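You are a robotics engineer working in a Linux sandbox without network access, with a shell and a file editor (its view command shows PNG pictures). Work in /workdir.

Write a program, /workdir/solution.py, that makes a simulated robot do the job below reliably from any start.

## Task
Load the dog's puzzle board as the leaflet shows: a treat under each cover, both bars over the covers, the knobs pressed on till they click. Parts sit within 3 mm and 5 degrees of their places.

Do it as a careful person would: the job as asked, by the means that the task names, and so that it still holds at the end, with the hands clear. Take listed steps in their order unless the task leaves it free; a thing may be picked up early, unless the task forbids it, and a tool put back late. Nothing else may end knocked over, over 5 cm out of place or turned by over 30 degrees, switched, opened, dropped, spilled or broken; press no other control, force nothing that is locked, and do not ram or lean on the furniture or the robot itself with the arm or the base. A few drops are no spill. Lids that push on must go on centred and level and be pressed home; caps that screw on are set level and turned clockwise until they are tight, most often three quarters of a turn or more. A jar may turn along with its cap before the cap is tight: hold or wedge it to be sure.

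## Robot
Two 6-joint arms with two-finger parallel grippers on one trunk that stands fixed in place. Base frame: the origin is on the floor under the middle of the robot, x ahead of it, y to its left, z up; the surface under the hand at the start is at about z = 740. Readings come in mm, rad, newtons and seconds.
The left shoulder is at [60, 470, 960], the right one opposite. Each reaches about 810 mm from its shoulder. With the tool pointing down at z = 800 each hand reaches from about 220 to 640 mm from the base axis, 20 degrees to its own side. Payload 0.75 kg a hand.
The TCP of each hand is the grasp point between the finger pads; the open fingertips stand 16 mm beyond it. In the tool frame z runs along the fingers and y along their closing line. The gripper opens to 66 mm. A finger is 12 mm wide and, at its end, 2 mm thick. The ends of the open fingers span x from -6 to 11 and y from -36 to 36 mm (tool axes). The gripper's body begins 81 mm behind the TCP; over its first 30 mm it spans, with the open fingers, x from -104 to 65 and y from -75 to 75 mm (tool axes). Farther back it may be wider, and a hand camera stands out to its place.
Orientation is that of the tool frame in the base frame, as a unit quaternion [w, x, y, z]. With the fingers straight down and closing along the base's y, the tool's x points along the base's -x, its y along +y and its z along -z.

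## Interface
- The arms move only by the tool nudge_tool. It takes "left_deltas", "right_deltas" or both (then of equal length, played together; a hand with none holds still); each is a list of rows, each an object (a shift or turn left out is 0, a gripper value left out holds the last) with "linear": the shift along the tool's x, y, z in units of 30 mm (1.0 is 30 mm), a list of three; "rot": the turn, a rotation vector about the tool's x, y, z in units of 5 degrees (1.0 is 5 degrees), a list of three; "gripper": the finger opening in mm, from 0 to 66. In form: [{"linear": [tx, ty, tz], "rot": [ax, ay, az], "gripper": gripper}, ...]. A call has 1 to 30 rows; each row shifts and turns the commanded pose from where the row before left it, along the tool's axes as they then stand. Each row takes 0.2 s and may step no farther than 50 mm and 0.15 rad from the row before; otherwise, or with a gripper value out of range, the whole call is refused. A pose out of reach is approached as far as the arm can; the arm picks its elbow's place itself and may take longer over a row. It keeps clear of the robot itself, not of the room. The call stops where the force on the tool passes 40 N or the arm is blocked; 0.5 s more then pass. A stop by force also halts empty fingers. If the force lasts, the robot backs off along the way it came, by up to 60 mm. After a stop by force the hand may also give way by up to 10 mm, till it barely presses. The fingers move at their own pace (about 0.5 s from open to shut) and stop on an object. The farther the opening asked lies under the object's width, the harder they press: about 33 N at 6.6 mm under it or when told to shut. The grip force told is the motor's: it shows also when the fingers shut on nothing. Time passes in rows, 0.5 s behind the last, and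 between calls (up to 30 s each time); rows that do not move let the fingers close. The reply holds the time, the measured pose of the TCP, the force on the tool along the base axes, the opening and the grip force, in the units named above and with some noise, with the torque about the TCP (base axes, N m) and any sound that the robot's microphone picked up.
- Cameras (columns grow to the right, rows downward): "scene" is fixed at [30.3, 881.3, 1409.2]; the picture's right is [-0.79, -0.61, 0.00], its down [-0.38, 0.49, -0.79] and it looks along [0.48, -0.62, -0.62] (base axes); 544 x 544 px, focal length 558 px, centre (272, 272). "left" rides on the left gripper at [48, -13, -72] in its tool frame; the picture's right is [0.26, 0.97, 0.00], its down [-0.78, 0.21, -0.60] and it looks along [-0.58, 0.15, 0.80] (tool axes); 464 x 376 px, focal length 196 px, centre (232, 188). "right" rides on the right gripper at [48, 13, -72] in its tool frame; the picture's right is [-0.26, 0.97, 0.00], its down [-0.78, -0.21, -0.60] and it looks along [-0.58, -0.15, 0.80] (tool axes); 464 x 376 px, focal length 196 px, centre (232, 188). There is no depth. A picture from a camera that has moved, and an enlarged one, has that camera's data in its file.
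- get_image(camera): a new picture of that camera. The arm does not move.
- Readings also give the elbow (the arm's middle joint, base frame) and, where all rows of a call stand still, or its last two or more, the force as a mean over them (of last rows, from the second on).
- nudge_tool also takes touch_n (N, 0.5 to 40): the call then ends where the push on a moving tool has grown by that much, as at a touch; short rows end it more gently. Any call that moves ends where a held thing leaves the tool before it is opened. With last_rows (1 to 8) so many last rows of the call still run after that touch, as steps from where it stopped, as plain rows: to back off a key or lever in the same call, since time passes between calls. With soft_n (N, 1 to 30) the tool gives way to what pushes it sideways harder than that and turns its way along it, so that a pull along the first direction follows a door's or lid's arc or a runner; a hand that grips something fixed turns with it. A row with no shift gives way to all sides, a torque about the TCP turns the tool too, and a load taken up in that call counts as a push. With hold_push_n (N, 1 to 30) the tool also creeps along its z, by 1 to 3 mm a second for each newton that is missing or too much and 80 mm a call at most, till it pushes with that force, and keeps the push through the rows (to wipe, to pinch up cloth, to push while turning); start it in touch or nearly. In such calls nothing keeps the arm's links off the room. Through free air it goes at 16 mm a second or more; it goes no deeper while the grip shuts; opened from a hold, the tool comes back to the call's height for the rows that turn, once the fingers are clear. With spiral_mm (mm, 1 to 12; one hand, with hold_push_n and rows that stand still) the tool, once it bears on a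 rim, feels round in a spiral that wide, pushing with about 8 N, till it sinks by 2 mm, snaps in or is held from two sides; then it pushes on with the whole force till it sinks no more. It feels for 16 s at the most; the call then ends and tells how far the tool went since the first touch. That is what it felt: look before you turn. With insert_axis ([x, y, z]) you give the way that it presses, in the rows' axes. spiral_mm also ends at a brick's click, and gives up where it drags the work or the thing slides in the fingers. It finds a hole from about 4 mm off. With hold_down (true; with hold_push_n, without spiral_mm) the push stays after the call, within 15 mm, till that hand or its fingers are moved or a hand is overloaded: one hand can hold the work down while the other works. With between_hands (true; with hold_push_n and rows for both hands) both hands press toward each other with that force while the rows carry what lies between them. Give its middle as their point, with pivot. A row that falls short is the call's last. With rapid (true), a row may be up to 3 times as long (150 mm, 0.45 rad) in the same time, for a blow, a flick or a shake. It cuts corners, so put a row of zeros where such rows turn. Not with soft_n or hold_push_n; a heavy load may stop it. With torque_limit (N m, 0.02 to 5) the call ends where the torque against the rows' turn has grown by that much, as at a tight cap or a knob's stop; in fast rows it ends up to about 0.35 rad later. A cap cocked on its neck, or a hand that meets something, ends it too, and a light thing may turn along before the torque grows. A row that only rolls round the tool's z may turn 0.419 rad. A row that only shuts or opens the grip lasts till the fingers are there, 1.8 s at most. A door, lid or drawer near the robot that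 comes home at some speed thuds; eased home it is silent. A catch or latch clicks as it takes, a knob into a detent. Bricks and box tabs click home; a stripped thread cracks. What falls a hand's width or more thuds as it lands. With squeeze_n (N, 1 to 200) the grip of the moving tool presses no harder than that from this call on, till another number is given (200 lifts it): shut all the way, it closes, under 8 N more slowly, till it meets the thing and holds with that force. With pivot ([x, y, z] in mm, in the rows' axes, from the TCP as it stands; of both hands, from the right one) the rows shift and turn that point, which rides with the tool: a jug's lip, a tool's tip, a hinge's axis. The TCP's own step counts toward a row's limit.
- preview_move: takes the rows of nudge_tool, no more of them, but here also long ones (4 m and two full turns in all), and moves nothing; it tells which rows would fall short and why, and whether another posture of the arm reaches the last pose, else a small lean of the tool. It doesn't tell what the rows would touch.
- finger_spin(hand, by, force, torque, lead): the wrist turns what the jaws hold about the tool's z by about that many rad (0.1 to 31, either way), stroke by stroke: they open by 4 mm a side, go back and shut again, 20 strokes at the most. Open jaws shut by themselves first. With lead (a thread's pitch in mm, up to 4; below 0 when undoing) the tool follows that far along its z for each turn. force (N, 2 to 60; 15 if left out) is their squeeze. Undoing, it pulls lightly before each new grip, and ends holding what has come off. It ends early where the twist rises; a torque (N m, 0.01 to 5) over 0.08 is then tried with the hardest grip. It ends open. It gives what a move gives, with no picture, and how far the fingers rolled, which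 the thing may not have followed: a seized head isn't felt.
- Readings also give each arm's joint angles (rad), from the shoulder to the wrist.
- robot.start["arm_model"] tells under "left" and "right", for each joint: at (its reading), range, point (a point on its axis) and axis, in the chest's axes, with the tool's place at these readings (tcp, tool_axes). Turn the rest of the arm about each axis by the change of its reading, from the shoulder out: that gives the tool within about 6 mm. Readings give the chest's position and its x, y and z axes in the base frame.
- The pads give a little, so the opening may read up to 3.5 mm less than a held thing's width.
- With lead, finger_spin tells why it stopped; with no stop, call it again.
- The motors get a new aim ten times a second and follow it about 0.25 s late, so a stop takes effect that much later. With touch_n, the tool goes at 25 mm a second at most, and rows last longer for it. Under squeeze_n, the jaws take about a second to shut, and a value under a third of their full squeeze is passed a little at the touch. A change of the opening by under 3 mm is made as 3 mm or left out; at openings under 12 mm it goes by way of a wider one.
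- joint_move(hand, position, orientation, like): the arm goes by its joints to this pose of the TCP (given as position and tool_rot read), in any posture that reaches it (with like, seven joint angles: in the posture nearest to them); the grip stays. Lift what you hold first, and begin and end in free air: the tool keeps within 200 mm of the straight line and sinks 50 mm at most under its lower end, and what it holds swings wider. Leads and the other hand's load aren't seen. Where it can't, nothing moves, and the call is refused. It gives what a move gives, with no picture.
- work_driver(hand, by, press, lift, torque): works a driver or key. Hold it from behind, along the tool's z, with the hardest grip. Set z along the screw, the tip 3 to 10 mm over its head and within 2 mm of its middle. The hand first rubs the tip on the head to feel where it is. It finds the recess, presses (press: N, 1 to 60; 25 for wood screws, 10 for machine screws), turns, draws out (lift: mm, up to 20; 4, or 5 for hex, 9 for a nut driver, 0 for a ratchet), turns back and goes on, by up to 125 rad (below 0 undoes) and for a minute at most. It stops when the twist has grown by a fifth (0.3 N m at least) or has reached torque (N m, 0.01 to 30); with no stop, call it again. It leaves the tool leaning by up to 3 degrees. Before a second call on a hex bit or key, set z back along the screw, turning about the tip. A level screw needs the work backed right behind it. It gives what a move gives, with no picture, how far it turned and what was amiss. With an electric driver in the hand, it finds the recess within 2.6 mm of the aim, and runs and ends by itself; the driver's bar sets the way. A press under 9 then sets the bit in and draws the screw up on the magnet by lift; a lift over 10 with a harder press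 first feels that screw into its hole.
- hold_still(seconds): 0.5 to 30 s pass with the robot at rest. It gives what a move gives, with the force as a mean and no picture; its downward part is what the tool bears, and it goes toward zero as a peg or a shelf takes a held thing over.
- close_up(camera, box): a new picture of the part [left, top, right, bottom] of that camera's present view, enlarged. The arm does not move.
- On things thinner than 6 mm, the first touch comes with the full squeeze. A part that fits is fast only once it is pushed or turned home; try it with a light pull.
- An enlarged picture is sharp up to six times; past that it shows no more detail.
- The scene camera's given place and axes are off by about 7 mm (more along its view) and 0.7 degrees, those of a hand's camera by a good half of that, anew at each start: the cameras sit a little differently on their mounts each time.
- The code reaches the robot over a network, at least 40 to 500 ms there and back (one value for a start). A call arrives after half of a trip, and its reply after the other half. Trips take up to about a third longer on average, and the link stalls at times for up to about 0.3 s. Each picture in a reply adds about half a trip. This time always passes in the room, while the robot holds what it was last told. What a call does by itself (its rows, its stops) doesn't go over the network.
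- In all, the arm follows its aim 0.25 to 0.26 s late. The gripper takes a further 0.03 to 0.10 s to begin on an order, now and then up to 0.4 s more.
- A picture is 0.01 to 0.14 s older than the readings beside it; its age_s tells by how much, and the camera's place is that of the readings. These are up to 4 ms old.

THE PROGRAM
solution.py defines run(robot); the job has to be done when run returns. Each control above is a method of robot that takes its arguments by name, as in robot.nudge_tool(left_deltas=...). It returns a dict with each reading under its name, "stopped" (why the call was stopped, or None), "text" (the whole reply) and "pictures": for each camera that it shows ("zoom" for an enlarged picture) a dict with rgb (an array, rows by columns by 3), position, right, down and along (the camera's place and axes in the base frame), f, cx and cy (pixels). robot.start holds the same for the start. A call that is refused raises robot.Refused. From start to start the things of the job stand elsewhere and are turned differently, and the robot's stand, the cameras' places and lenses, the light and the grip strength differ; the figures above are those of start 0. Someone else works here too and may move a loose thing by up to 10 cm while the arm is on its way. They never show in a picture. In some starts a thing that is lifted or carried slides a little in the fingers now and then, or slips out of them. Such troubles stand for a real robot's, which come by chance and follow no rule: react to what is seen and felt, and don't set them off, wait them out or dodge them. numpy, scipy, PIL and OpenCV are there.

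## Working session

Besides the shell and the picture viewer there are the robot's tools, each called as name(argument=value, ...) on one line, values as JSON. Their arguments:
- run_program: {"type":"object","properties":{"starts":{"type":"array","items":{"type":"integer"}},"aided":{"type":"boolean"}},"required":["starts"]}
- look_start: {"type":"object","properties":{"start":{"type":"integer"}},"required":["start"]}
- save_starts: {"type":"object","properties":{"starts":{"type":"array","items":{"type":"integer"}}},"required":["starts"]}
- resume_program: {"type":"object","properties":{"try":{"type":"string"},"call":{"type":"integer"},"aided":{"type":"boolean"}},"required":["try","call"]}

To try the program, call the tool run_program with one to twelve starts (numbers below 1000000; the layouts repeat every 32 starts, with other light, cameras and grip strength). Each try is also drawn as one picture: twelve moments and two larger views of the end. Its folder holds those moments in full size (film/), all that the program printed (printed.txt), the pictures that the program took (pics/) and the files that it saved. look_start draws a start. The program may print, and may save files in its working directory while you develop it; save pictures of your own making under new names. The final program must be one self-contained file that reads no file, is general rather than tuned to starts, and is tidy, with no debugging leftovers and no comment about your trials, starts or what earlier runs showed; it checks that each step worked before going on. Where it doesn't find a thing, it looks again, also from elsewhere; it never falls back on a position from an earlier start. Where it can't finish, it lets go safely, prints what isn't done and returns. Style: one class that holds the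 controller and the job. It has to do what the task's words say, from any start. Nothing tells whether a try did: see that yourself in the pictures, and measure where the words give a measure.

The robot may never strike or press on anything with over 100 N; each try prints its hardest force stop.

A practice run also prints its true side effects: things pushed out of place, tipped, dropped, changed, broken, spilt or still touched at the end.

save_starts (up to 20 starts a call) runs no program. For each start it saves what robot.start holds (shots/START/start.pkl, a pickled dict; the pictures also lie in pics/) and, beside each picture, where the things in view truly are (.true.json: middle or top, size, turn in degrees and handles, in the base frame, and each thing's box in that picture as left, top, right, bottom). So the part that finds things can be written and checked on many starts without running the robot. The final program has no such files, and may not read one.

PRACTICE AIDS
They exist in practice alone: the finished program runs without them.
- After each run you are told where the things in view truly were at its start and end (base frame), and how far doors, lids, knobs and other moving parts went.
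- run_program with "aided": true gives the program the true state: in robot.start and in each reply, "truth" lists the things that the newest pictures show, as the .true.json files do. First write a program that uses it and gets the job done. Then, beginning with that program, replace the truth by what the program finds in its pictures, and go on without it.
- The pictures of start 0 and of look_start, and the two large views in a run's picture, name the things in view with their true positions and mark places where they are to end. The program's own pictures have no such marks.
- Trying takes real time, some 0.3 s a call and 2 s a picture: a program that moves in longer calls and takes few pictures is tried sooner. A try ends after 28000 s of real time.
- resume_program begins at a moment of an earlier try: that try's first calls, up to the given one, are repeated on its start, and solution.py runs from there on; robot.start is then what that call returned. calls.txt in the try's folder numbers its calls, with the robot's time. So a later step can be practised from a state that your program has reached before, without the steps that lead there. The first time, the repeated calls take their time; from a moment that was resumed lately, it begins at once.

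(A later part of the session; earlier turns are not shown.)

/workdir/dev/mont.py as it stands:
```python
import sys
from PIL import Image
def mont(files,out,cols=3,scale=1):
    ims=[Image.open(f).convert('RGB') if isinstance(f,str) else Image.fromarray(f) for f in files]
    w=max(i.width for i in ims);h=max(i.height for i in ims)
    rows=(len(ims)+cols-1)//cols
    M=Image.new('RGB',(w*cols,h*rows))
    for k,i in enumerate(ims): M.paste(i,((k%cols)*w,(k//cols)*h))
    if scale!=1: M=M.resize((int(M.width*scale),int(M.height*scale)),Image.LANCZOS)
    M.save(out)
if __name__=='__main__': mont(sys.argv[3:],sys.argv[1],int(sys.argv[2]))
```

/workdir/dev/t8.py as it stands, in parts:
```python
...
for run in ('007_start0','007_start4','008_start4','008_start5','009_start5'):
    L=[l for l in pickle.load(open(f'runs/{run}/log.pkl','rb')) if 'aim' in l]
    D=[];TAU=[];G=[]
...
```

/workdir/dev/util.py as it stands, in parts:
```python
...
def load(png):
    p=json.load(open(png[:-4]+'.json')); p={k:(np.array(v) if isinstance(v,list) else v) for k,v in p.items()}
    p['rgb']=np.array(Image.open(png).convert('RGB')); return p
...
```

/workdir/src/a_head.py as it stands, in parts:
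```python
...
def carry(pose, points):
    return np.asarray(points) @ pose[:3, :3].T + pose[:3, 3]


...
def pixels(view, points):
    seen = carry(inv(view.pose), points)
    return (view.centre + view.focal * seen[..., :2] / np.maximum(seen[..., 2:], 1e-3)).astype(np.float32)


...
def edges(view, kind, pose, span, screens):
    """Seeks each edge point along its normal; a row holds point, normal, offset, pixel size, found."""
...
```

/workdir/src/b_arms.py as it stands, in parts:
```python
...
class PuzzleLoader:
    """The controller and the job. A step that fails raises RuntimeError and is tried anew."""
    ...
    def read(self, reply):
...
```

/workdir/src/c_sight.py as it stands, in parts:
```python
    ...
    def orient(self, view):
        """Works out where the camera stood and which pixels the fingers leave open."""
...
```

run_program(starts=[8])

```text
start 8: the program ran to its end; ended at 157 s after 64 calls; force stops 0; side effects: none; picture: runs/011_start8/film.png
truly, at the start (base frame, mm): puzzle board middle [373.0, 99.0, 775.0], turned 90.0 degrees; dog treat middle [496.0, -217.0, 752.0], turned -82.0 degrees; dog treat middle [496.0, -265.0, 752.0], turned -101.0 degrees; dog treat middle [544.0, -216.0, 752.0], turned -85.0 degrees; dog treat middle [544.0, -264.0, 752.0], turned -74.0 degrees; dog treat middle [592.0, -216.0, 752.0], turned -94.0 degrees; dog treat middle [592.0, -264.0, 752.0], turned -79.0 degrees; round cover middle [370.0, 333.0, 759.0], turned 67.0 degrees; square cover middle [527.0, 560.0, 759.0], turned -78.0 degrees; triangle cover middle [565.0, 35.0, 759.0], turned 99.0 degrees; hexagon cover middle [495.0, 354.0, 759.0], turned -82.0 degrees; oval cover middle [641.0, 112.0, 759.0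], turned -86.0 degrees; pentagon cover middle [622.0, 461.0, 759.0], turned -156.0 degrees; lock bar middle [536.0, -93.0, 747.0], turned 2.0 degrees; lock bar middle [555.0, -150.0, 747.0], turned -180.0 degrees; lock knob middle [726.0, 416.0, 753.0], turned -56.0 degrees
truly, at the end (base frame, mm): puzzle board middle [373.0, 99.0, 775.0], turned 90.0 degrees; dog treat middle [496.0, -217.0, 752.0], turned -82.0 degrees; dog treat middle [496.0, -265.0, 752.0], turned -101.0 degrees; dog treat middle [544.0, -216.0, 752.0], turned -85.0 degrees; dog treat middle [544.0, -264.0, 752.0], turned -74.0 degrees; dog treat middle [592.0, -216.0, 752.0], turned -94.0 degrees; dog treat middle [592.0, -264.0, 752.0], turned -79.0 degrees; round cover middle [370.0, 333.0, 759.0], turned 67.0 degrees; square cover middle [527.0, 560.0, 759.0], turned -78.0 degrees; triangle cover middle [565.0, 35.0, 759.0], turned 99.0 degrees; hexagon cover middle [495.0, 354.0, 759.0], turned -82.0 degrees; oval cover middle [641.0, 112.0, 759.0], turned -86.0 degrees; pentagon cover middle [622.0, 461.0, 759.0], turned -156.0 degrees; lock bar middle [536.0, -93.0, 747.0], turned 2.0 degrees; lock bar middle [555.0, -150.0, 747.0], turned -180.0 degrees; lock knob middle [726.0, 416.0, 753.0], turned -56.0 degrees
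left [ 1.57 -0.42 -0.07 -4.63 -2.4  -0.27] [-7.58  1.85  3.1 ] [ 0.07  0.1  -0.  ] [-0.09  0.43 -0.  ] [-0.01  0.  ]
right [-0.71  0.03 -0.21  0.48 -1.6   2.43] [ 4.33 -2.69 -7.75] [-0.45  0.54  0.04] [0.01 0.16 0.  ] [-0. -0.]
calib True 16 741.0580981269815 [1.27 0.89 1.36 1.56 2.09 1.6  1.62 1.62 1.93 1.59 2.46 2.39 2.62 1.6  1.51 2.2 ]
cpu 30.117516834 t 156.4
board (array([384.69,  96.41, 741.06]), np.float64(89.6))
treat (array([ 505.4 , -219.03,  743.48]), np.float64(5.7))
treat (array([ 505.94, -267.1 ,  743.03]), np.float64(-11.9))
treat (array([ 553.35, -218.36,  743.  ]), np.float64(0.8))
treat (array([ 600.61, -220.96,  741.01]), np.float64(82.9))
treat (array([ 602.8 , -265.77,  742.83]), np.float64(11.1))
treat (array([ 554.78, -267.06,  742.38]), np.float64(23.4))
round cover (array([380.26, 330.81, 737.73]), np.float64(0.9))
square cover (array([536.76, 558.03, 741.03]), np.float64(11.7))
triangle cover (array([582.01,  32.49, 739.61]), np.float64(98.6))
pentagon cover (array([632.14, 463.23, 739.8 ]), np.float64(-11.2))
oval cover (array([655.73, 109.57, 738.07]), np.float64(94.5))
hexagon cover (array([506.64, 353.  , 736.98]), np.float64(-22.2))
bar (array([547.71, -96.66, 737.64]), np.float64(1.5))
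bar (array([ 563.97, -154.11,  741.3 ]), np.float64(179.9))
knob (array([410.96, 451.56, 739.12]), np.float64(-2.8))
knob (array([734.27, 415.44, 739.64]), np.float64(0.4))
```

```bash
cd /workdir; cat > dev/replay.py <<'EOF'
import sys,pickle; sys.path.insert(0,'dev'); sys.path.insert(0,'.')
import importlib.util
from mont import mont
src=''.join(open(f).read() for f in sorted(__import__('glob').glob('src/*.py')))
exec(compile(src,'core','exec'))
np.set_printoptions(precision=2,suppress=True,linewidth=200)
class Fake:
    Refused=ValueError
    def __init__(s): s.start=pickle.load(open('shots/0/start.pkl','rb'))
def restore(run):
    L=pickle.load(open(f'runs/{run}/log.pkl','rb')); d=PuzzleLoader(Fake())
    for a,o in zip(d.arms,L['arms']): vars(a).update({k:v for k,v in o.items() if k not in('held',)})
    d.table=L['table']; d.bare=L['bare']
    for p,t in zip([d.board]+d.parts,L['things']): p.pose=t[1]
    return d,L
def getview(d,o):
    rgb=o['rgb'] if isinstance(o['rgb'],np.ndarray) and o['rgb'].ndim==3 else cv2.imdecode(o['rgb'],1)
    v=Record(**{**o,'rgb':np.float32(rgb)},arm=d.arms[o['hand']=='right']); d.orient(v); return v
def overlay(v,kind=None,pose=None,screens=(),scale=1,im=None):
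    if im is None:
        im=np.uint8(v.rgb); im[cv2.morphologyEx(v.open,cv2.MORPH_GRADIENT,np.ones((2,2)))>0]=(255,255,0)
        im=cv2.resize(im,None,fx=scale,fy=scale,interpolation=cv2.INTER_CUBIC)
    if kind is not None:
        E=edges(v,kind,pose,1.5,screens)
        for e,u in zip(E,(pixels(v,carry(pose,E[:,:3]))+.5)*scale-.5):
            cv2.circle(im,(int(u[0]*16),int(u[1]*16)),14,(0,255,255) if e[8] and abs(e[6])<.5+.8*e[7] else (255,0,255),-1,cv2.LINE_AA,4)
    return im
EOF
python - <<'EOF'
exec(open('/workdir/dev/replay.py').read())
d,L=restore('011_start8')
V=[getview(d,o) for o in L['views']]
ims=[overlay(V[i]) for i in (0,2,3,5,7,9,12,14,21,25,27)]
ims.append(cv2.resize(np.dstack([np.uint8(d.bare[::-1,::-1])*255]*3),(464,223)))
mont(ims,'tmp/a.png',4)
EOF
```

```text
(no output)
```

View /workdir/tmp/a.png

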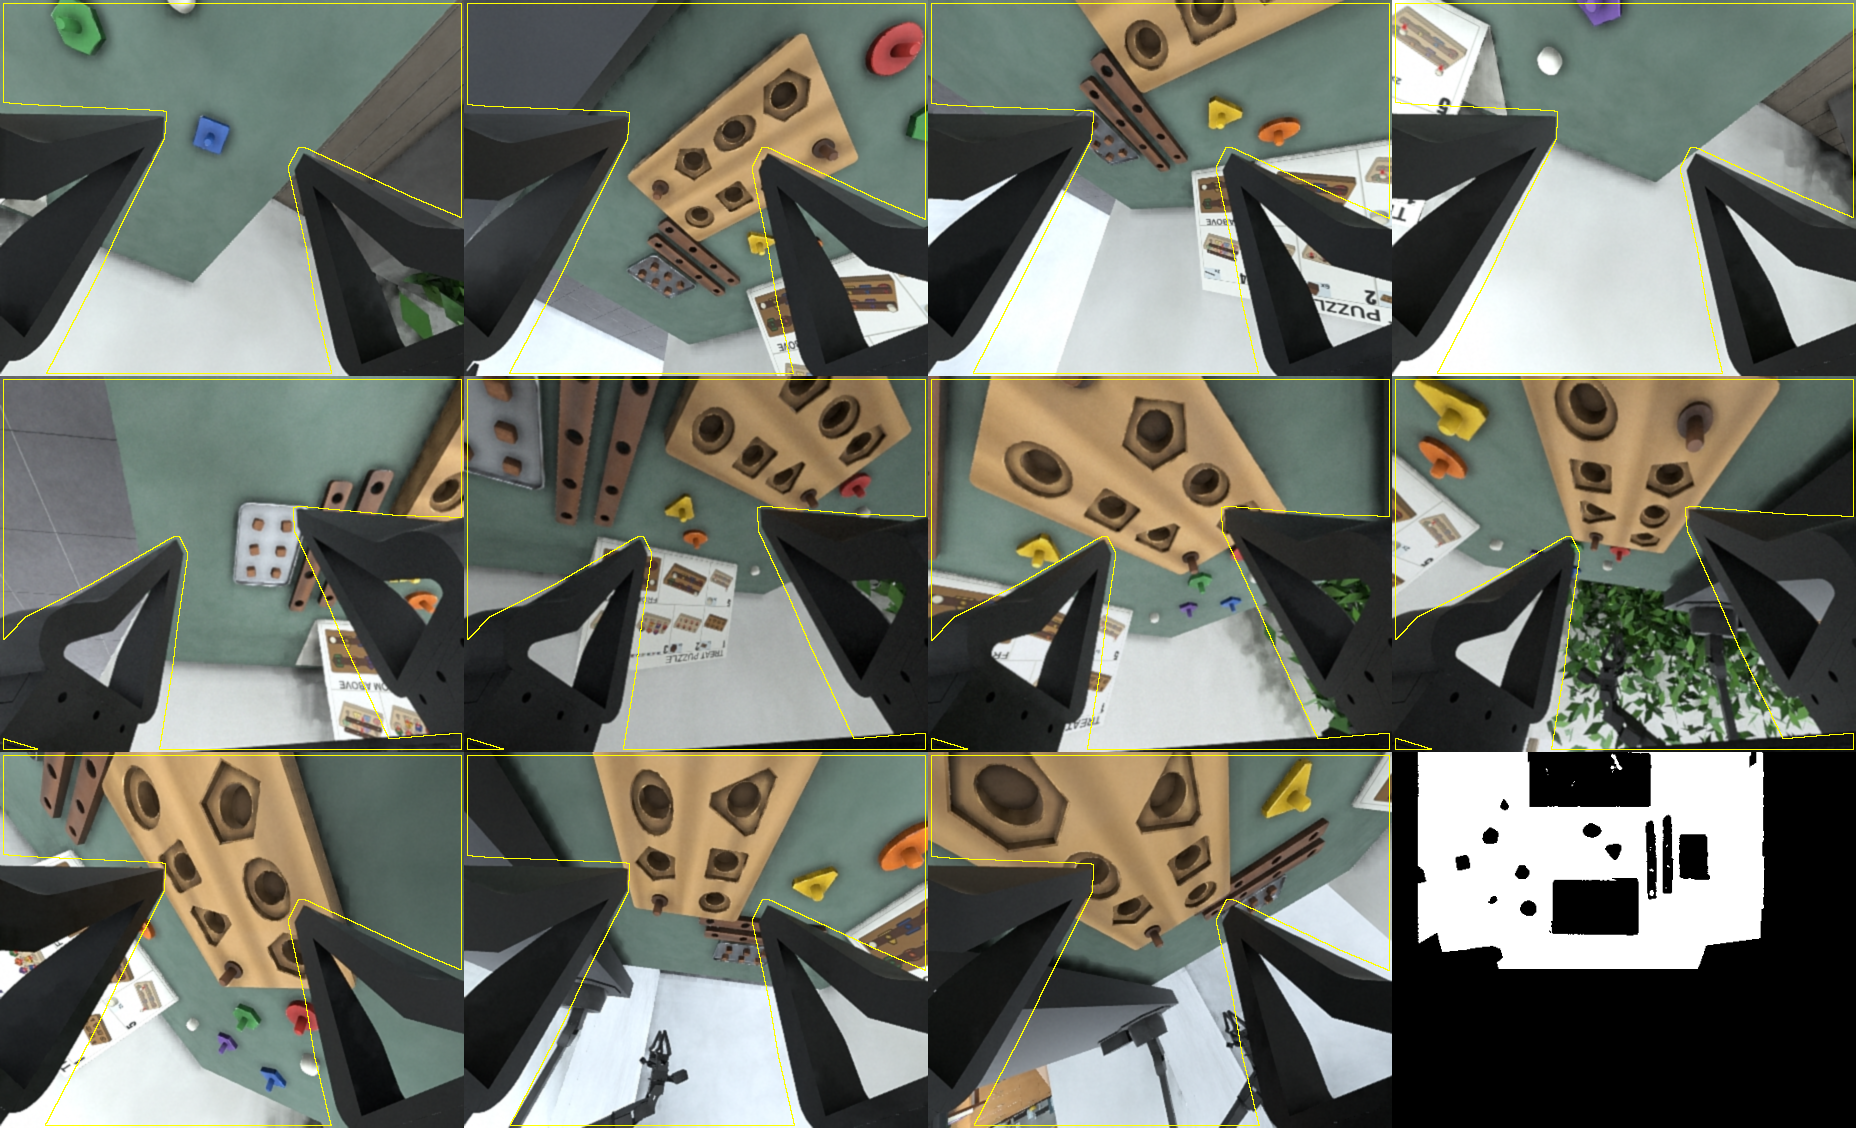

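```bash
cd /workdir && ls && wc -l src/*.py dev/*.py && cat src/a_head.py
```

```text
dev
pics
runs
shots
solution.py
src
start0
tmp
  396 src/a_head.py
  171 src/b_arms.py
  216 src/c_sight.py
   34 dev/calib2.py
   53 dev/calib3.py
   79 dev/calib_board.py
   35 dev/colstat.py
   20 dev/kin.py
   51 dev/lib0.py
   71 dev/lib1.py
   11 dev/mont.py
   27 dev/replay.py
   41 dev/t1.py
   10 dev/t2.py
   30 dev/t3.py
   42 dev/t4.py
   36 dev/t5.py
    6 dev/t6.py
   58 dev/t7.py
   14 dev/t8.py
   18 dev/t9.py
   20 dev/tail_survey.py
   16 dev/util.py
  133 dev/vis.py
 1588 total
"""Loads the dog's puzzle board: six treats, six covers, two bars and two knobs.

The hand cameras find every part by fitting its outline to the edges in their
pictures. Views of the board calibrate both arms at the start. The board is then
drawn within reach, and each part is measured on the table, again in the fingers
over its place, and once more after it has been let go.

Lengths are in mm and angles in rad. A pose is a 4 x 4 matrix; a thing's origin
is the middle of its underside.
"""
from types import SimpleNamespace as Record

import cv2
import numpy as np
from numpy.linalg import inv, norm
from scipy.optimize import least_squares
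from scipy.spatial import ConvexHull
from scipy.spatial.transform import Rotation

DEGREE = np.pi / 180
UP = np.array([0., 0., 1.])


# Poses

def shift(x, y, z):
    x, y, z = np.broadcast_arrays(x, y, z)
    pose = np.tile(np.eye(4), x.shape + (1, 1))
    pose[..., :3, 3] = np.stack([x, y, z], -1)
    return pose


def turn(axis, angle):
    i, j = (axis + 1) % 3, (axis + 2) % 3
    pose = np.tile(np.eye(4), np.shape(angle) + (1, 1))
    pose[..., i, i] = pose[..., j, j] = np.cos(angle)
    pose[..., j, i], pose[..., i, j] = np.sin(angle), -np.sin(angle)
    return pose


def from_twist(twist):
    pose = shift(*twist[:3])
    pose[:3, :3] = Rotation.from_rotvec(twist[3:]).as_matrix()
    return pose


def to_twist(pose):
    return np.r_[pose[:3, 3], Rotation.from_matrix(pose[:3, :3]).as_rotvec()]


def carry(pose, points):
    return np.asarray(points) @ pose[:3, :3].T + pose[:3, 3]


def unit(vectors):
    return vectors / norm(vectors, axis=-1, keepdims=True)


def raised(pose, height):
    return shift(0, 0, height) @ pose


def heading(pose):
    return np.arctan2(pose[1, 0], pose[0, 0])


def tilt(pose):
    return np.arccos(np.clip(pose[2, 2], -1, 1))


def apart(one, other):
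    return norm(one[:2, 3] - other[:2, 3])


def pointing(yaw, lean):
    """The fingers point down, leaning towards the compass direction yaw."""
    return turn(2, yaw) @ turn(1, np.pi - np.asarray(lean))


# The arm, from its shoulder: waist, shoulder, elbow, forearm roll, wrist pitch, wrist roll

UPPER_ARM, ELBOW_OFFSET, FOREARM, HAND = 300., 59.5, 300., 199.8
JOINT_RANGE = np.array([[-1.5, -1.2, .45, -1.7, .22, -2.9], [1.5, 1.2, 2.9, 1.7, 2.15, 2.9]])
PLATFORM_FRONT, PLATFORM_TOP = 170., 835.


def forward(q):
    return (turn(2, q[..., 0]) @ turn(1, q[..., 1]) @ shift(ELBOW_OFFSET, 0, UPPER_ARM)
            @ turn(1, q[..., 2]) @ shift(0, 0, FOREARM)
            @ turn(2, q[..., 3]) @ turn(1, q[..., 4]) @ turn(2, q[..., 5]) @ shift(0, 0, HAND))


def inverse(pose):
    wrist = pose[..., :3, 3] - HAND * pose[..., :3, 2]
    upper, kink = np.hypot(ELBOW_OFFSET, UPPER_ARM), np.arctan2(ELBOW_OFFSET, UPPER_ARM)
    cosine = ((wrist ** 2).sum(-1) - upper ** 2 - FOREARM ** 2) / (2 * upper * FOREARM)
    bend = np.arccos(np.clip(cosine, -1, 1))
    waist = np.arctan2(wrist[..., 1], wrist[..., 0])
    shoulder = (np.arctan2(norm(wrist[..., :2], axis=-1), wrist[..., 2]) - kink
                - np.arctan2(FOREARM * np.sin(bend), upper + FOREARM * np.cos(bend)))
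    rest = turn(1, -shoulder - bend - kink) @ turn(2, -waist) @ pose
    return np.stack([waist, shoulder, bend + kink, np.arctan2(rest[..., 1, 2], rest[..., 0, 2]),
                     np.arccos(np.clip(rest[..., 2, 2], -1, 1)),
                     np.arctan2(rest[..., 2, 1], -rest[..., 2, 0])], -1)


def within_range(q, spare=0.):
    return ((q > JOINT_RANGE[0] + spare) & (q < JOINT_RANGE[1] - spare)).all(-1)


def jacobian(q, point=(0, 0, 0)):
    """How a point of the tool shifts, and how the tool turns, with each joint."""
    pose, nudged = forward(q), forward(q + 1e-5 * np.eye(6))
    return np.array([np.r_[carry(p, point) - carry(pose, point), to_twist(p @ inv(pose))[3:]]
                     for p in nudged]).T / 1e-5


# Shapes. An outline is a list of sides, each given by its outward normal and its distance.

def polygon(distances, first=0.):
    angles = first * DEGREE + np.arange(len(distances)) * 2 * np.pi / len(distances)
    return np.c_[np.cos(angles), np.sin(angles), distances]


def ellipse(a, b, count=24):
    x, y, _ = polygon(np.zeros(count)).T
    return np.c_[x, y, np.hypot(a * x, b * y)]


def rectangle(a, b, corner):
    x, y, _ = polygon(np.zeros(16)).T
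    return np.c_[x, y, (a - corner) * abs(x) + (b - corner) * abs(y) + corner]


def ring(outline, grow, z, at=(0, 0)):
    pairs = np.stack([outline, np.roll(outline, -1, 0)], 1)
    corners = np.linalg.solve(pairs[..., :2], pairs[..., 2:] + grow)[..., 0] + at
    return np.c_[corners, np.full(len(corners), z)]


def solid(colour, points):
    """A convex body. One without a colour is not looked for; it only hides other things."""
    return Record(colour=colour, points=points,
                  planes=np.unique(ConvexHull(points).equations.round(4), axis=0))


def prism(colour, outline, profile, at=(0, 0)):
    return solid(colour, np.vstack([ring(outline, grow, z, at) for grow, z in profile]))


def rim(colour, points, bevel=0.):
    """An edge of a top face, which lies to the left of it."""
    return Record(colour=colour, points=points, bevel=bevel)


def dotted(loop, pitch):
    """Evenly spaced points along a closed line, and its direction at each."""
    sides = np.roll(loop, -1, 0) - loop
    lengths = norm(sides, axis=1)
    ends = np.cumsum(lengths)
    marks = np.arange(pitch / 2, ends[-1], pitch)
    k = np.searchsorted(ends, marks)
    return loop[k] + sides[k] * (1 - (ends[k] - marks) / lengths[k])[:, None], sides[k]


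def pierces(body, eye, points, margin, depth):
    """Whether the rays from the eye, drawn depth times as far as the points, meet the body."""
    outside = body.planes[:, :3] @ eye + body.planes[:, 3] - margin
    rate = (points - eye) @ body.planes[:, :3].T + 1e-9
    crossing = -outside / rate
    return (np.where(rate < 0, crossing, 0).max(1, initial=0)
            < np.where(rate > 0, crossing, np.inf).min(1, initial=depth))


# The gripper: a finger's sections as (z, least x, greatest x, thickness), then boxes behind them

FINGER = [(17.5, -3, 8, 2), (-25, -12, 17, 19), (-42, -17, 21, 29), (-66, -21, 21, 27)]
GRIPPER_BOXES = [((-28, 28), (-75, 75), (-111, -78)), ((42, 66), (-24, 24), (-92, -69)),
                 ((-104, -25), (-25, 25), (-150, -95))]
PAD = np.array([2.5, 0., 11.])


def finger_section(section, gap, side):
    z, low, high, thickness = section
    return np.array([[x, side * (gap / 2 + y), z]
                     for x, y in ((low, 0), (high, 0), (high, thickness), (low, thickness))])


def gripper_points(gap):
    levels = [np.array([np.interp(-z, [-s[0] for s in FINGER], column) for column in zip(*FINGER)])
              for z in np.arange(FINGER[0][0], FINGER[-1][0], -7.)]
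    points = [dotted(finger_section(level, gap, side), 6)[0] for level in levels for side in (-1, 1)]
    for box in GRIPPER_BOXES:
        axes = [np.linspace(low, high, int((high - low) / 14) + 2) for low, high in box]
        points.append(np.stack(np.meshgrid(*axes), -1).reshape(-1, 3))
    return np.vstack(points)


# The puzzle

TINTS = {'table': (-.17, -.07), 'white': (0, 0), 'wood': (.25, -.38), 'brown': (.33, -.25),
         'red': (.98, -.04), 'blue': (-.5, .58), 'yellow': (.2, -1.19), 'green': (-.62, -.54),
         'orange': (.66, -.72), 'purple': (.27, .66)}
BOARD_TOP, RECESS_FLOOR, WELL_FLOOR, COLLAR_TOP, POST_TOP = 39., 30., 10., 44., 70.
POSTS = [(116, -46), (-116, 46)]
BAR_HOLES = [-111, -35, 41, 111]


def cover_kind(colour, outline, symmetry, well):
    plate = prism(colour, outline, [(-1, 0), (0, 1), (0, 12.3), (-1, 13.3)])
    stem = prism(colour, ellipse(6.8, 6.8, 16), [(0, 13.3), (0, 35.5), (-1.6, 38)])
    return Record(colour=colour, outline=outline, symmetry=symmetry, well=well, solids=[plate, stem],
                  rims=[], pitch=1.5, height=38, face=11, width=14, tips=17.5, sides=24, squeeze=200)


COVERS = {
    'round cover': cover_kind('red', ellipse(25.9, 25.9), 24, (-106, -46)),
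    'square cover': cover_kind('blue', polygon([23.4, 31.4] * 4), 4, (-30, -46)),
    'triangle cover': cover_kind('yellow', polygon([32.5, 20.5] * 3, 90), 3, (46, -46)),
    'pentagon cover': cover_kind('purple', polygon([23.9] * 5, -90), 5, (-46, 46)),
    'oval cover': cover_kind('orange', ellipse(30.9, 20.9), 2, (30, 46)),
    'hexagon cover': cover_kind('green', polygon([25.5] * 6, 90), 6, (106, 46))}
TREAT = Record(colour='brown', outline=rectangle(8.5, 8.5, 2.5), symmetry=4, rims=[], pitch=1.,
               solids=[prism('brown', rectangle(8.5, 8.5, 2.5), [(-1.8, 0), (0, 2), (0, 15), (-1.8, 17)])],
               height=17, face=13, width=17, tips=4., sides=4, squeeze=5)
BAR = Record(colour='brown', outline=rectangle(135, 16, 5.5), symmetry=1, pitch=2.5,
             solids=[prism('brown', rectangle(135, 16, 5.5), [(0, 0), (0, 14)])],
             rims=[rim('brown', ring(ellipse(8.5, 8.5), 0, 14, (x, 0))[::-1]) for x in BAR_HOLES],
             height=14, face=10, width=32, tips=3., sides=2, squeeze=200)
KNOB = Record(colour='white', outline=ellipse(15, 15), symmetry=24, rims=[], pitch=1.5,
              solids=[prism('white', ellipse(15, 15), [(-1.5, 0), (0, 2), (0, 21), (-3.4, 26)])],
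              height=26, face=13, width=30, tips=4., sides=24, squeeze=200)


def board_kind(covered=()):
    """The board, with these kinds of cover in their recesses."""
    outline = rectangle(150, 95, 9)
    rims = [rim('wood', ring(outline, 0, BOARD_TOP))]
    solids = [prism(None, outline, [(0, 0), (0, BOARD_TOP - 2)])]
    for post in POSTS:
        solids.append(prism(None, ellipse(7, 7, 12), [(0, BOARD_TOP), (0, POST_TOP)], post))
    for kind in COVERS.values():
        if any(kind is other for other in covered):
            for body in kind.solids:
                points = body.points + [*kind.well, RECESS_FLOOR]
                points[:, 2] = np.maximum(points[:, 2], BOARD_TOP)
                solids.append(solid(kind.colour, points))
        else:
            rims.append(rim('wood', ring(kind.outline, 2.05, BOARD_TOP, kind.well)[::-1], 1.5))
    return Record(colour='wood', outline=outline, symmetry=1, rims=rims, solids=solids, pitch=3.,
                  height=POST_TOP, face=BOARD_TOP)


# Pictures

def chroma(rgb):
    logs = np.log(rgb + 4)
    return logs[..., ::2] - logs[..., 1:2]


def likeness(rgb, cast, colour):
    """Near 1 where the tint is nearer to this colour than to any other, in light or shade."""
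    tint, distance = chroma(rgb) - cast, {}
    for name, pure in TINTS.items():
        pure = np.float32(pure)
        strength = np.clip(tint @ pure / (pure @ pure + 1e-6), .8, 1.4)
        distance[name] = norm(tint - strength[..., None] * pure, axis=-1)
    own = distance.pop(colour)
    return 1 / (1 + (own / (np.min(list(distance.values()), 0) + 1e-4)) ** 4)


def pixels(view, points):
    seen = carry(inv(view.pose), points)
    return (view.centre + view.focal * seen[..., :2] / np.maximum(seen[..., 2:], 1e-3)).astype(np.float32)


def shown(view, spots):
    """Whether these pixels lie in the picture and clear of the fingers."""
    height, width = view.open.shape
    return view.open[np.clip(spots[..., 1], 0, height - 1).astype(int),
                     np.clip(spots[..., 0], 0, width - 1).astype(int)] > 0


def sampled(view, spots):
    spots = np.clip(spots, -9, 9999)
    return cv2.remap(view.rgb, spots[..., 0], spots[..., 1], cv2.INTER_LINEAR,
                     borderMode=cv2.BORDER_REPLICATE)


def contour(view, kind, pose, screens):
    """Yields the visible stretches of a thing's edges: points and outward normals in its frame."""
    camera = inv(pose) @ view.pose
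    eye = camera[:3, 3]
    loops = [(edge.colour, edge.points, edge.bevel, None) for edge in kind.rims]
    for body in kind.solids:
        seen = carry(inv(camera), body.points)
        ahead = seen[:, 2] > 8
        if body.colour and ahead.sum() > 3:
            hull = cv2.convexHull(np.float32(seen[ahead, :2] / seen[ahead, 2:]), clockwise=True,
                                  returnPoints=False)[:, 0]
            loops.append((body.colour, body.points[ahead][hull], 0., body))
    for colour, loop, bevel, owner in loops:
        points, ways = dotted(loop, kind.pitch)
        if bevel:
            lip = bevel * (unit(np.cross(ways, UP)) - UP)
            points = points + lip * ((np.cross(points - eye, ways) * lip).sum(1) > 0)[:, None]
        clear = shown(view, pixels(view, carry(pose, points)))
        points, ways, clear = points[clear], ways[clear], clear[clear]
        for body in kind.solids:
            if body is not owner:
                blends = owner is not None and body.colour == colour
                clear &= ~pierces(body, eye, points, *((.7, np.inf) if blends else (-.2, .99)))
        for screen in screens:
            into = inv(screen.pose) @ pose
            for body in screen.kind.solids:
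                clear &= ~pierces(body, carry(into, eye), carry(into, points), 1.5, .97)
        if clear.any():
            yield colour, owner is None, points[clear], unit(np.cross(points - eye, ways)[clear])


def edges(view, kind, pose, span, screens):
    """Seeks each edge point along its normal; a row holds point, normal, offset, pixel size, found."""
    rows = [np.zeros((0, 9))]
    for colour, is_rim, points, normals in contour(view, kind, pose, screens):
        places, across = carry(pose, points), normals @ pose[:3, :3].T
        pixel = .5 / norm(pixels(view, places + .5 * across) - pixels(view, places), axis=1)
        stride = np.maximum(span / 16, .4 * pixel)
        offsets = stride[:, None] * np.arange(-20, 21)
        rgb = sampled(view, pixels(view, places[:, None] + offsets[..., None] * across[:, None]))
        alike = likeness(rgb, view.arm.cast, colour)
        change = rgb[:, 3:-5] - rgb[:, 5:-3]
        if is_rim:
            bright = alike * rgb[..., 0]
            strength = np.sqrt((bright[:, 3:-5] - bright[:, 5:-3]).clip(0)
                               * (change[..., 0] + .3 * norm(change, axis=2)).clip(0))
        else:
            strength = norm(change, axis=2) * (alike[:, :-8] - alike[:, 8:]).clip(0)
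        before, at, after = strength[:, :-2], strength[:, 1:-1], strength[:, 2:]
        peaks = at * ((at >= before) & (at > after))
        best = np.arange(len(points)), peaks.argmax(1)
        between = .5 * (before - after)[best] / np.minimum((before - 2 * at + after)[best], -1e-6)
        offset = (best[1] - 15 + between.clip(-.5, .5)) * stride
        rows.append(np.c_[points, normals, offset, pixel, peaks[best] > 3])
    return np.vstack(rows)


def track(views, kind, guess, spread, spans, screens=(), start=None):
    """Fits a thing's pose to its edges, seeking them within each span in turn.

    spread tells how far the guess may be off: sideways, in height, and in degrees of tilt and turn.
    """
    sideways, height, tipped, turned = spread
    prior = np.diag(np.array([sideways, sideways, height, tipped * DEGREE, tipped * DEGREE,
                              turned * DEGREE]) ** -2.)
    pose = guess if start is None else start
    for span in spans:
        rows = np.vstack([edges(view, kind, pose, span, screens) for view in views])
        slopes = np.c_[rows[:, 3:6], np.cross(rows[:, :3], rows[:, 3:6])]
        offset, pixel, found = rows[:, 6:].T
        move, strayed = np.zeros(6), to_twist(inv(guess) @ pose)
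        for slack in (3, 2, 1, 1, 1):
            miss = (offset - slopes @ move) / (slack * np.maximum(span / 6, .6 * pixel))
            weight = found / (1 + miss ** 2) / (.4 + pixel) ** 2
            info = slopes.T @ (slopes * weight[:, None])
            move = np.linalg.solve(info + prior, slopes.T @ (weight * offset) - prior @ strayed)
        pose = pose @ from_twist(move)
    good = (found * (abs(offset - slopes @ move) < .5 + .8 * pixel)).sum()
    girth = len(dotted(ring(kind.outline, 0, 0), kind.pitch)[0])
    return Record(pose=pose, info=info, score=good / max(len(rows), 12), share=good / girth / len(views))


# A map of the table top

CELL = 3.
CELLS = np.stack(np.meshgrid(np.arange(150, 930, CELL), np.arange(-810, 810, CELL), indexing='ij'), -1)


def cell_of(points):
    index = np.round((points[..., :2] - CELLS[0, 0]) / CELL).astype(int)
    return tuple(np.clip(index[..., k], 0, CELLS.shape[k] - 1) for k in (0, 1))


def paint(grid, points, value):
    corners = np.int32(np.round((points[:, 1::-1] - CELLS[0, 0, ::-1]) / CELL * 16))
    cv2.fillConvexPoly(grid, cv2.convexHull(corners), value, shift=4)


def stencil(kind, yaw):
    """Scores up to 2 where the thing's outline is filled and has an empty band around it."""
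    size = int(norm(ring(kind.outline, 18, 0), axis=1).max() / CELL) + 1
    spots = np.stack(np.mgrid[-size:size + 1, -size:size + 1], -1) * CELL @ turn(2, yaw)[:2, :2]
    beyond = (spots @ kind.outline[:, :2].T - kind.outline[:, 2]).max(-1)
    inside, band = beyond < -1, (beyond > 5) & (beyond < 16)
    return np.float32(inside / inside.sum() - band / band.sum())
```

```bash
cd /workdir && cat src/b_arms.py
```

```text
# Joint friction: how far the command must lead a joint that moves, to either side of its rest
FRICTION = np.array([.003, .022, .0085, .0035, .005, .0045])
TRAVEL_HEIGHT = 96.
COARSE, FINE = (14, 10, 7, 5, 3, 2, 1.5), (5, 3, 2, 1.5, 1.5)


class PuzzleLoader:
    """The controller and the job. A step that fails raises RuntimeError and is tried anew."""

    def __init__(self, robot):
        self.robot = robot
        self.table = 740.
        self.arms = []
        for hand, sign in (('left', -1), ('right', 1)):
            model = robot.start['arm_model'][hand]
            shoulder = shift(*np.round(np.add(model['point'][1], robot.start['chest position'])))
            self.arms.append(Record(
                hand=hand, signs=np.array([sign, 1, 1, sign, 1, sign]), shoulder=shoulder, base=shoulder,
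                offsets=np.zeros(6), mount=np.eye(4), cast=np.zeros(2, np.float32), lenses=[],
                aim=None, way=np.zeros(6), parked=False, held=None, hold=None))
        self.read(robot.start)
        self.board = Record(name='board', kind=board_kind(), pose=None, seat=None)
        kinds = [('treat', TREAT)] * 6 + list(COVERS.items()) + [('bar', BAR)] * 2 + [('knob', KNOB)] * 2
        self.parts = [Record(name=name, kind=kind, pose=None, seat=None) for name, kind in kinds]
        self.bare = np.zeros(CELLS.shape[:2], bool)

    # Moving the arms

    def read(self, reply):
        self.reply = reply
        for arm in self.arms:
            q = np.array(reply[arm.hand + '_joint angles'])[[0, 1, 3, 4, 5, 6]] * arm.signs
            miss = reply[arm.hand + '_position'] - (arm.shoulder @ forward(q))[:3, 3]
            slopes = jacobian(q)[:3]
            arm.q = q + slopes.T @ np.linalg.solve(slopes @ slopes.T + 4e4 * np.eye(3), miss)
            arm.gap = reply[arm.hand + '_finger_gap']
            arm.force = np.array(reply[arm.hand + '_wrist_force'])

    def call(self, control, **arguments):
        try:
            self.read(getattr(self.robot, control)(**arguments))
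        except self.robot.Refused as refusal:
            raise RuntimeError(f'{control} was refused: {refusal}') from None
        return self.reply

    @staticmethod
    def tool(arm, q=None):
        """Where the tool truly is at these joint readings."""
        return arm.base @ forward((arm.q if q is None else q) + arm.offsets)

    @staticmethod
    def joints(arm, pose):
        """The joint readings at which the tool truly has this pose."""
        return inverse(inv(arm.base) @ pose) - arm.offsets

    @staticmethod
    def lead(arm, q):
        """How far the command has to be ahead of the joints, against friction and weight."""
        pose = forward(q)
        load = norm(pose[:2, 3] - HAND * pose[:2, 2]) / 500
        return (arm.way * FRICTION + [0, -.026, -.005, 0, 0, 0]) * [1, load, 1, 1, 1, 1]

    def anchor(self, arm):
        """Gives the arm an absolute command where it stands, so that relative rows can follow."""
        arm.way = np.zeros(6)
        aim = arm.q + self.lead(arm, arm.q)
        pose = arm.shoulder @ forward(aim)
        x, y, z, w = Rotation.from_matrix(pose[:3, :3]).as_quat()
        self.call('joint_move', hand=arm.hand, position=pose[:3, 3].tolist(), orientation=[w, x, y, z],
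                  like=np.insert(aim * arm.signs, 2, 0).tolist())
        arm.aim = aim

    def send(self, arm, aims):
        """Plays these joint commands as rows; returns what the robot told of them."""
        rows, text = [], ''
        for aim in aims:
            whole = to_twist(inv(forward(arm.aim)) @ forward(aim))
            count = 1 + int(max(norm(whole[:3]) / 42, norm(whole[3:]) / .13))
            poses = forward(np.linspace(arm.aim, aim, count + 1))
            for step in map(to_twist, inv(poses[:-1]) @ poses[1:]):
                rows.append({'linear': (step[:3] / 30).tolist(), 'rot': (step[3:] / DEGREE / 5).tolist()})
            arm.aim = aim
        arm.parked = False
        for first in range(0, len(rows), 30):
            reply = self.call('nudge_tool', **{arm.hand + '_deltas': rows[first:first + 30]})
            text += reply['text']
            if reply['stopped']:
                self.back_off(arm)
                raise RuntimeError(f'the {arm.hand} arm was stopped: {reply["stopped"]}')
        return text

    def back_off(self, arm):
        """Rises out of a contact after a stop, which leaves the command unknown."""
        row = {'linear': (self.tool(arm)[2, :3] * .5).tolist()}
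        self.call('nudge_tool', **{arm.hand + '_deltas': [row] * 6})
        self.anchor(arm)

    def glide(self, arm, goals, pace=25.):
        """Moves through these poses by at most pace a row, keeping to the heights between them."""
        aims, q = [], arm.q
        for goal in goals:
            start, end = self.tool(arm, q), self.joints(arm, goal)
            if not within_range(end, -.1):
                raise RuntimeError(f'the {arm.hand} arm cannot reach there')
            count = 1 + int(max(norm(goal[:3, 3] - start[:3, 3]) / pace, abs(end - q).max() / .11))
            poses = self.tool(arm, np.linspace(q, end, count + 1)[1:])
            line = np.linspace(start[:3, 3], goal[:3, 3], count + 1)[1:]
            axes = slice(0, 3) if apart(start, goal) < 60 and abs(end - q)[3:].max() < .5 else slice(2, 3)
            poses[:, axes, 3] = line[:, axes]
            for step in self.joints(arm, poses):
                arm.way = np.where(abs(step - q) > 4e-4, np.sign(step - q), arm.way)
                q = step
                aims.append(q + self.lead(arm, q))
            aims.append(aims[-1])
        self.send(arm, aims)

    def trim(self, arm, goal, point, pace=4.):
        """Makes a small move of a point of the tool, by as few of the stickier joints as will do."""
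        slopes, now = jacobian(arm.q + arm.offsets, point), self.tool(arm)
        error = np.r_[carry(goal, point) - carry(now, point), to_twist(goal @ inv(now))[3:]]
        slack = np.array([.15, .15, 1.2, .7 * DEGREE, .7 * DEGREE, .2 * DEGREE])
        for free in ([3, 4, 5], [0, 3, 4, 5], [1, 3, 4, 5], [0, 1, 3, 4, 5], [0, 1, 2, 3, 4, 5]):
            move = np.zeros(6)
            move[free] = np.linalg.lstsq(slopes[:, free] / slack[:, None], error / slack, rcond=None)[0]
            if (abs(slopes @ move - error) < slack).all():
                break
        way = np.where(abs(move) > 8e-4, np.sign(move), arm.way)
        before = self.lead(arm, arm.q)
        arm.way = way
        start = arm.aim + .85 * (self.lead(arm, arm.q) - before)
        count = 1 + int(norm(error[:3]) / pace)
        return self.send(arm, [start + move * min(k / count, 1) for k in range(1, count + 2)])

    def settle(self, arm, goal, point=PAD, within=.7):
        """Trims until the point is that near its goal sideways, and the tool is set right."""
        for _ in range(7):
            now = self.tool(arm)
            miss, twist = carry(goal, point) - carry(now, point), to_twist(goal @ inv(now))[3:] / DEGREE
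            if (norm(miss[:2]) < within and abs(miss[2]) < 2.5
                    and norm(twist[:2]) < 1.2 and abs(twist[2]) < within / 2):
                return
            self.trim(arm, raised(goal, -miss[2] * (abs(miss[2]) < 2.5)), point)

    def underside(self, arm, pose):
        """The lowest height of the gripper and what it holds, with the tool at this pose."""
        points = gripper_points(arm.gap)
        if arm.held:
            points = np.vstack([points, carry(arm.hold, arm.held.kind.solids[0].points)])
        return carry(pose, points)[:, 2].min()

    def aloft(self, arm, pose):
        return raised(pose, max(0., self.table + TRAVEL_HEIGHT - self.underside(arm, pose)))

    def travel(self, arm, goal):
        """Goes up, over everything on the table and down, with the other arm out of the way."""
        for other in self.arms:
            if other is not arm:
                self.park(other)
        now = self.tool(arm)
        self.glide(arm, [self.aloft(arm, now), self.aloft(arm, goal), goal])

    def park(self, arm):
        if not arm.parked:
            outward = -.25 * arm.signs[0]
            goal = arm.shoulder @ turn(2, outward) @ shift(290, 0, 0) @ pointing(0, 0)
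            self.glide(arm, [self.aloft(arm, self.tool(arm)), goal], 35)
            arm.parked = True

    def grip(self, arm, gap, squeeze=200):
        self.call('nudge_tool', squeeze_n=squeeze, **{arm.hand + '_deltas': [{'gripper': gap}]})
```

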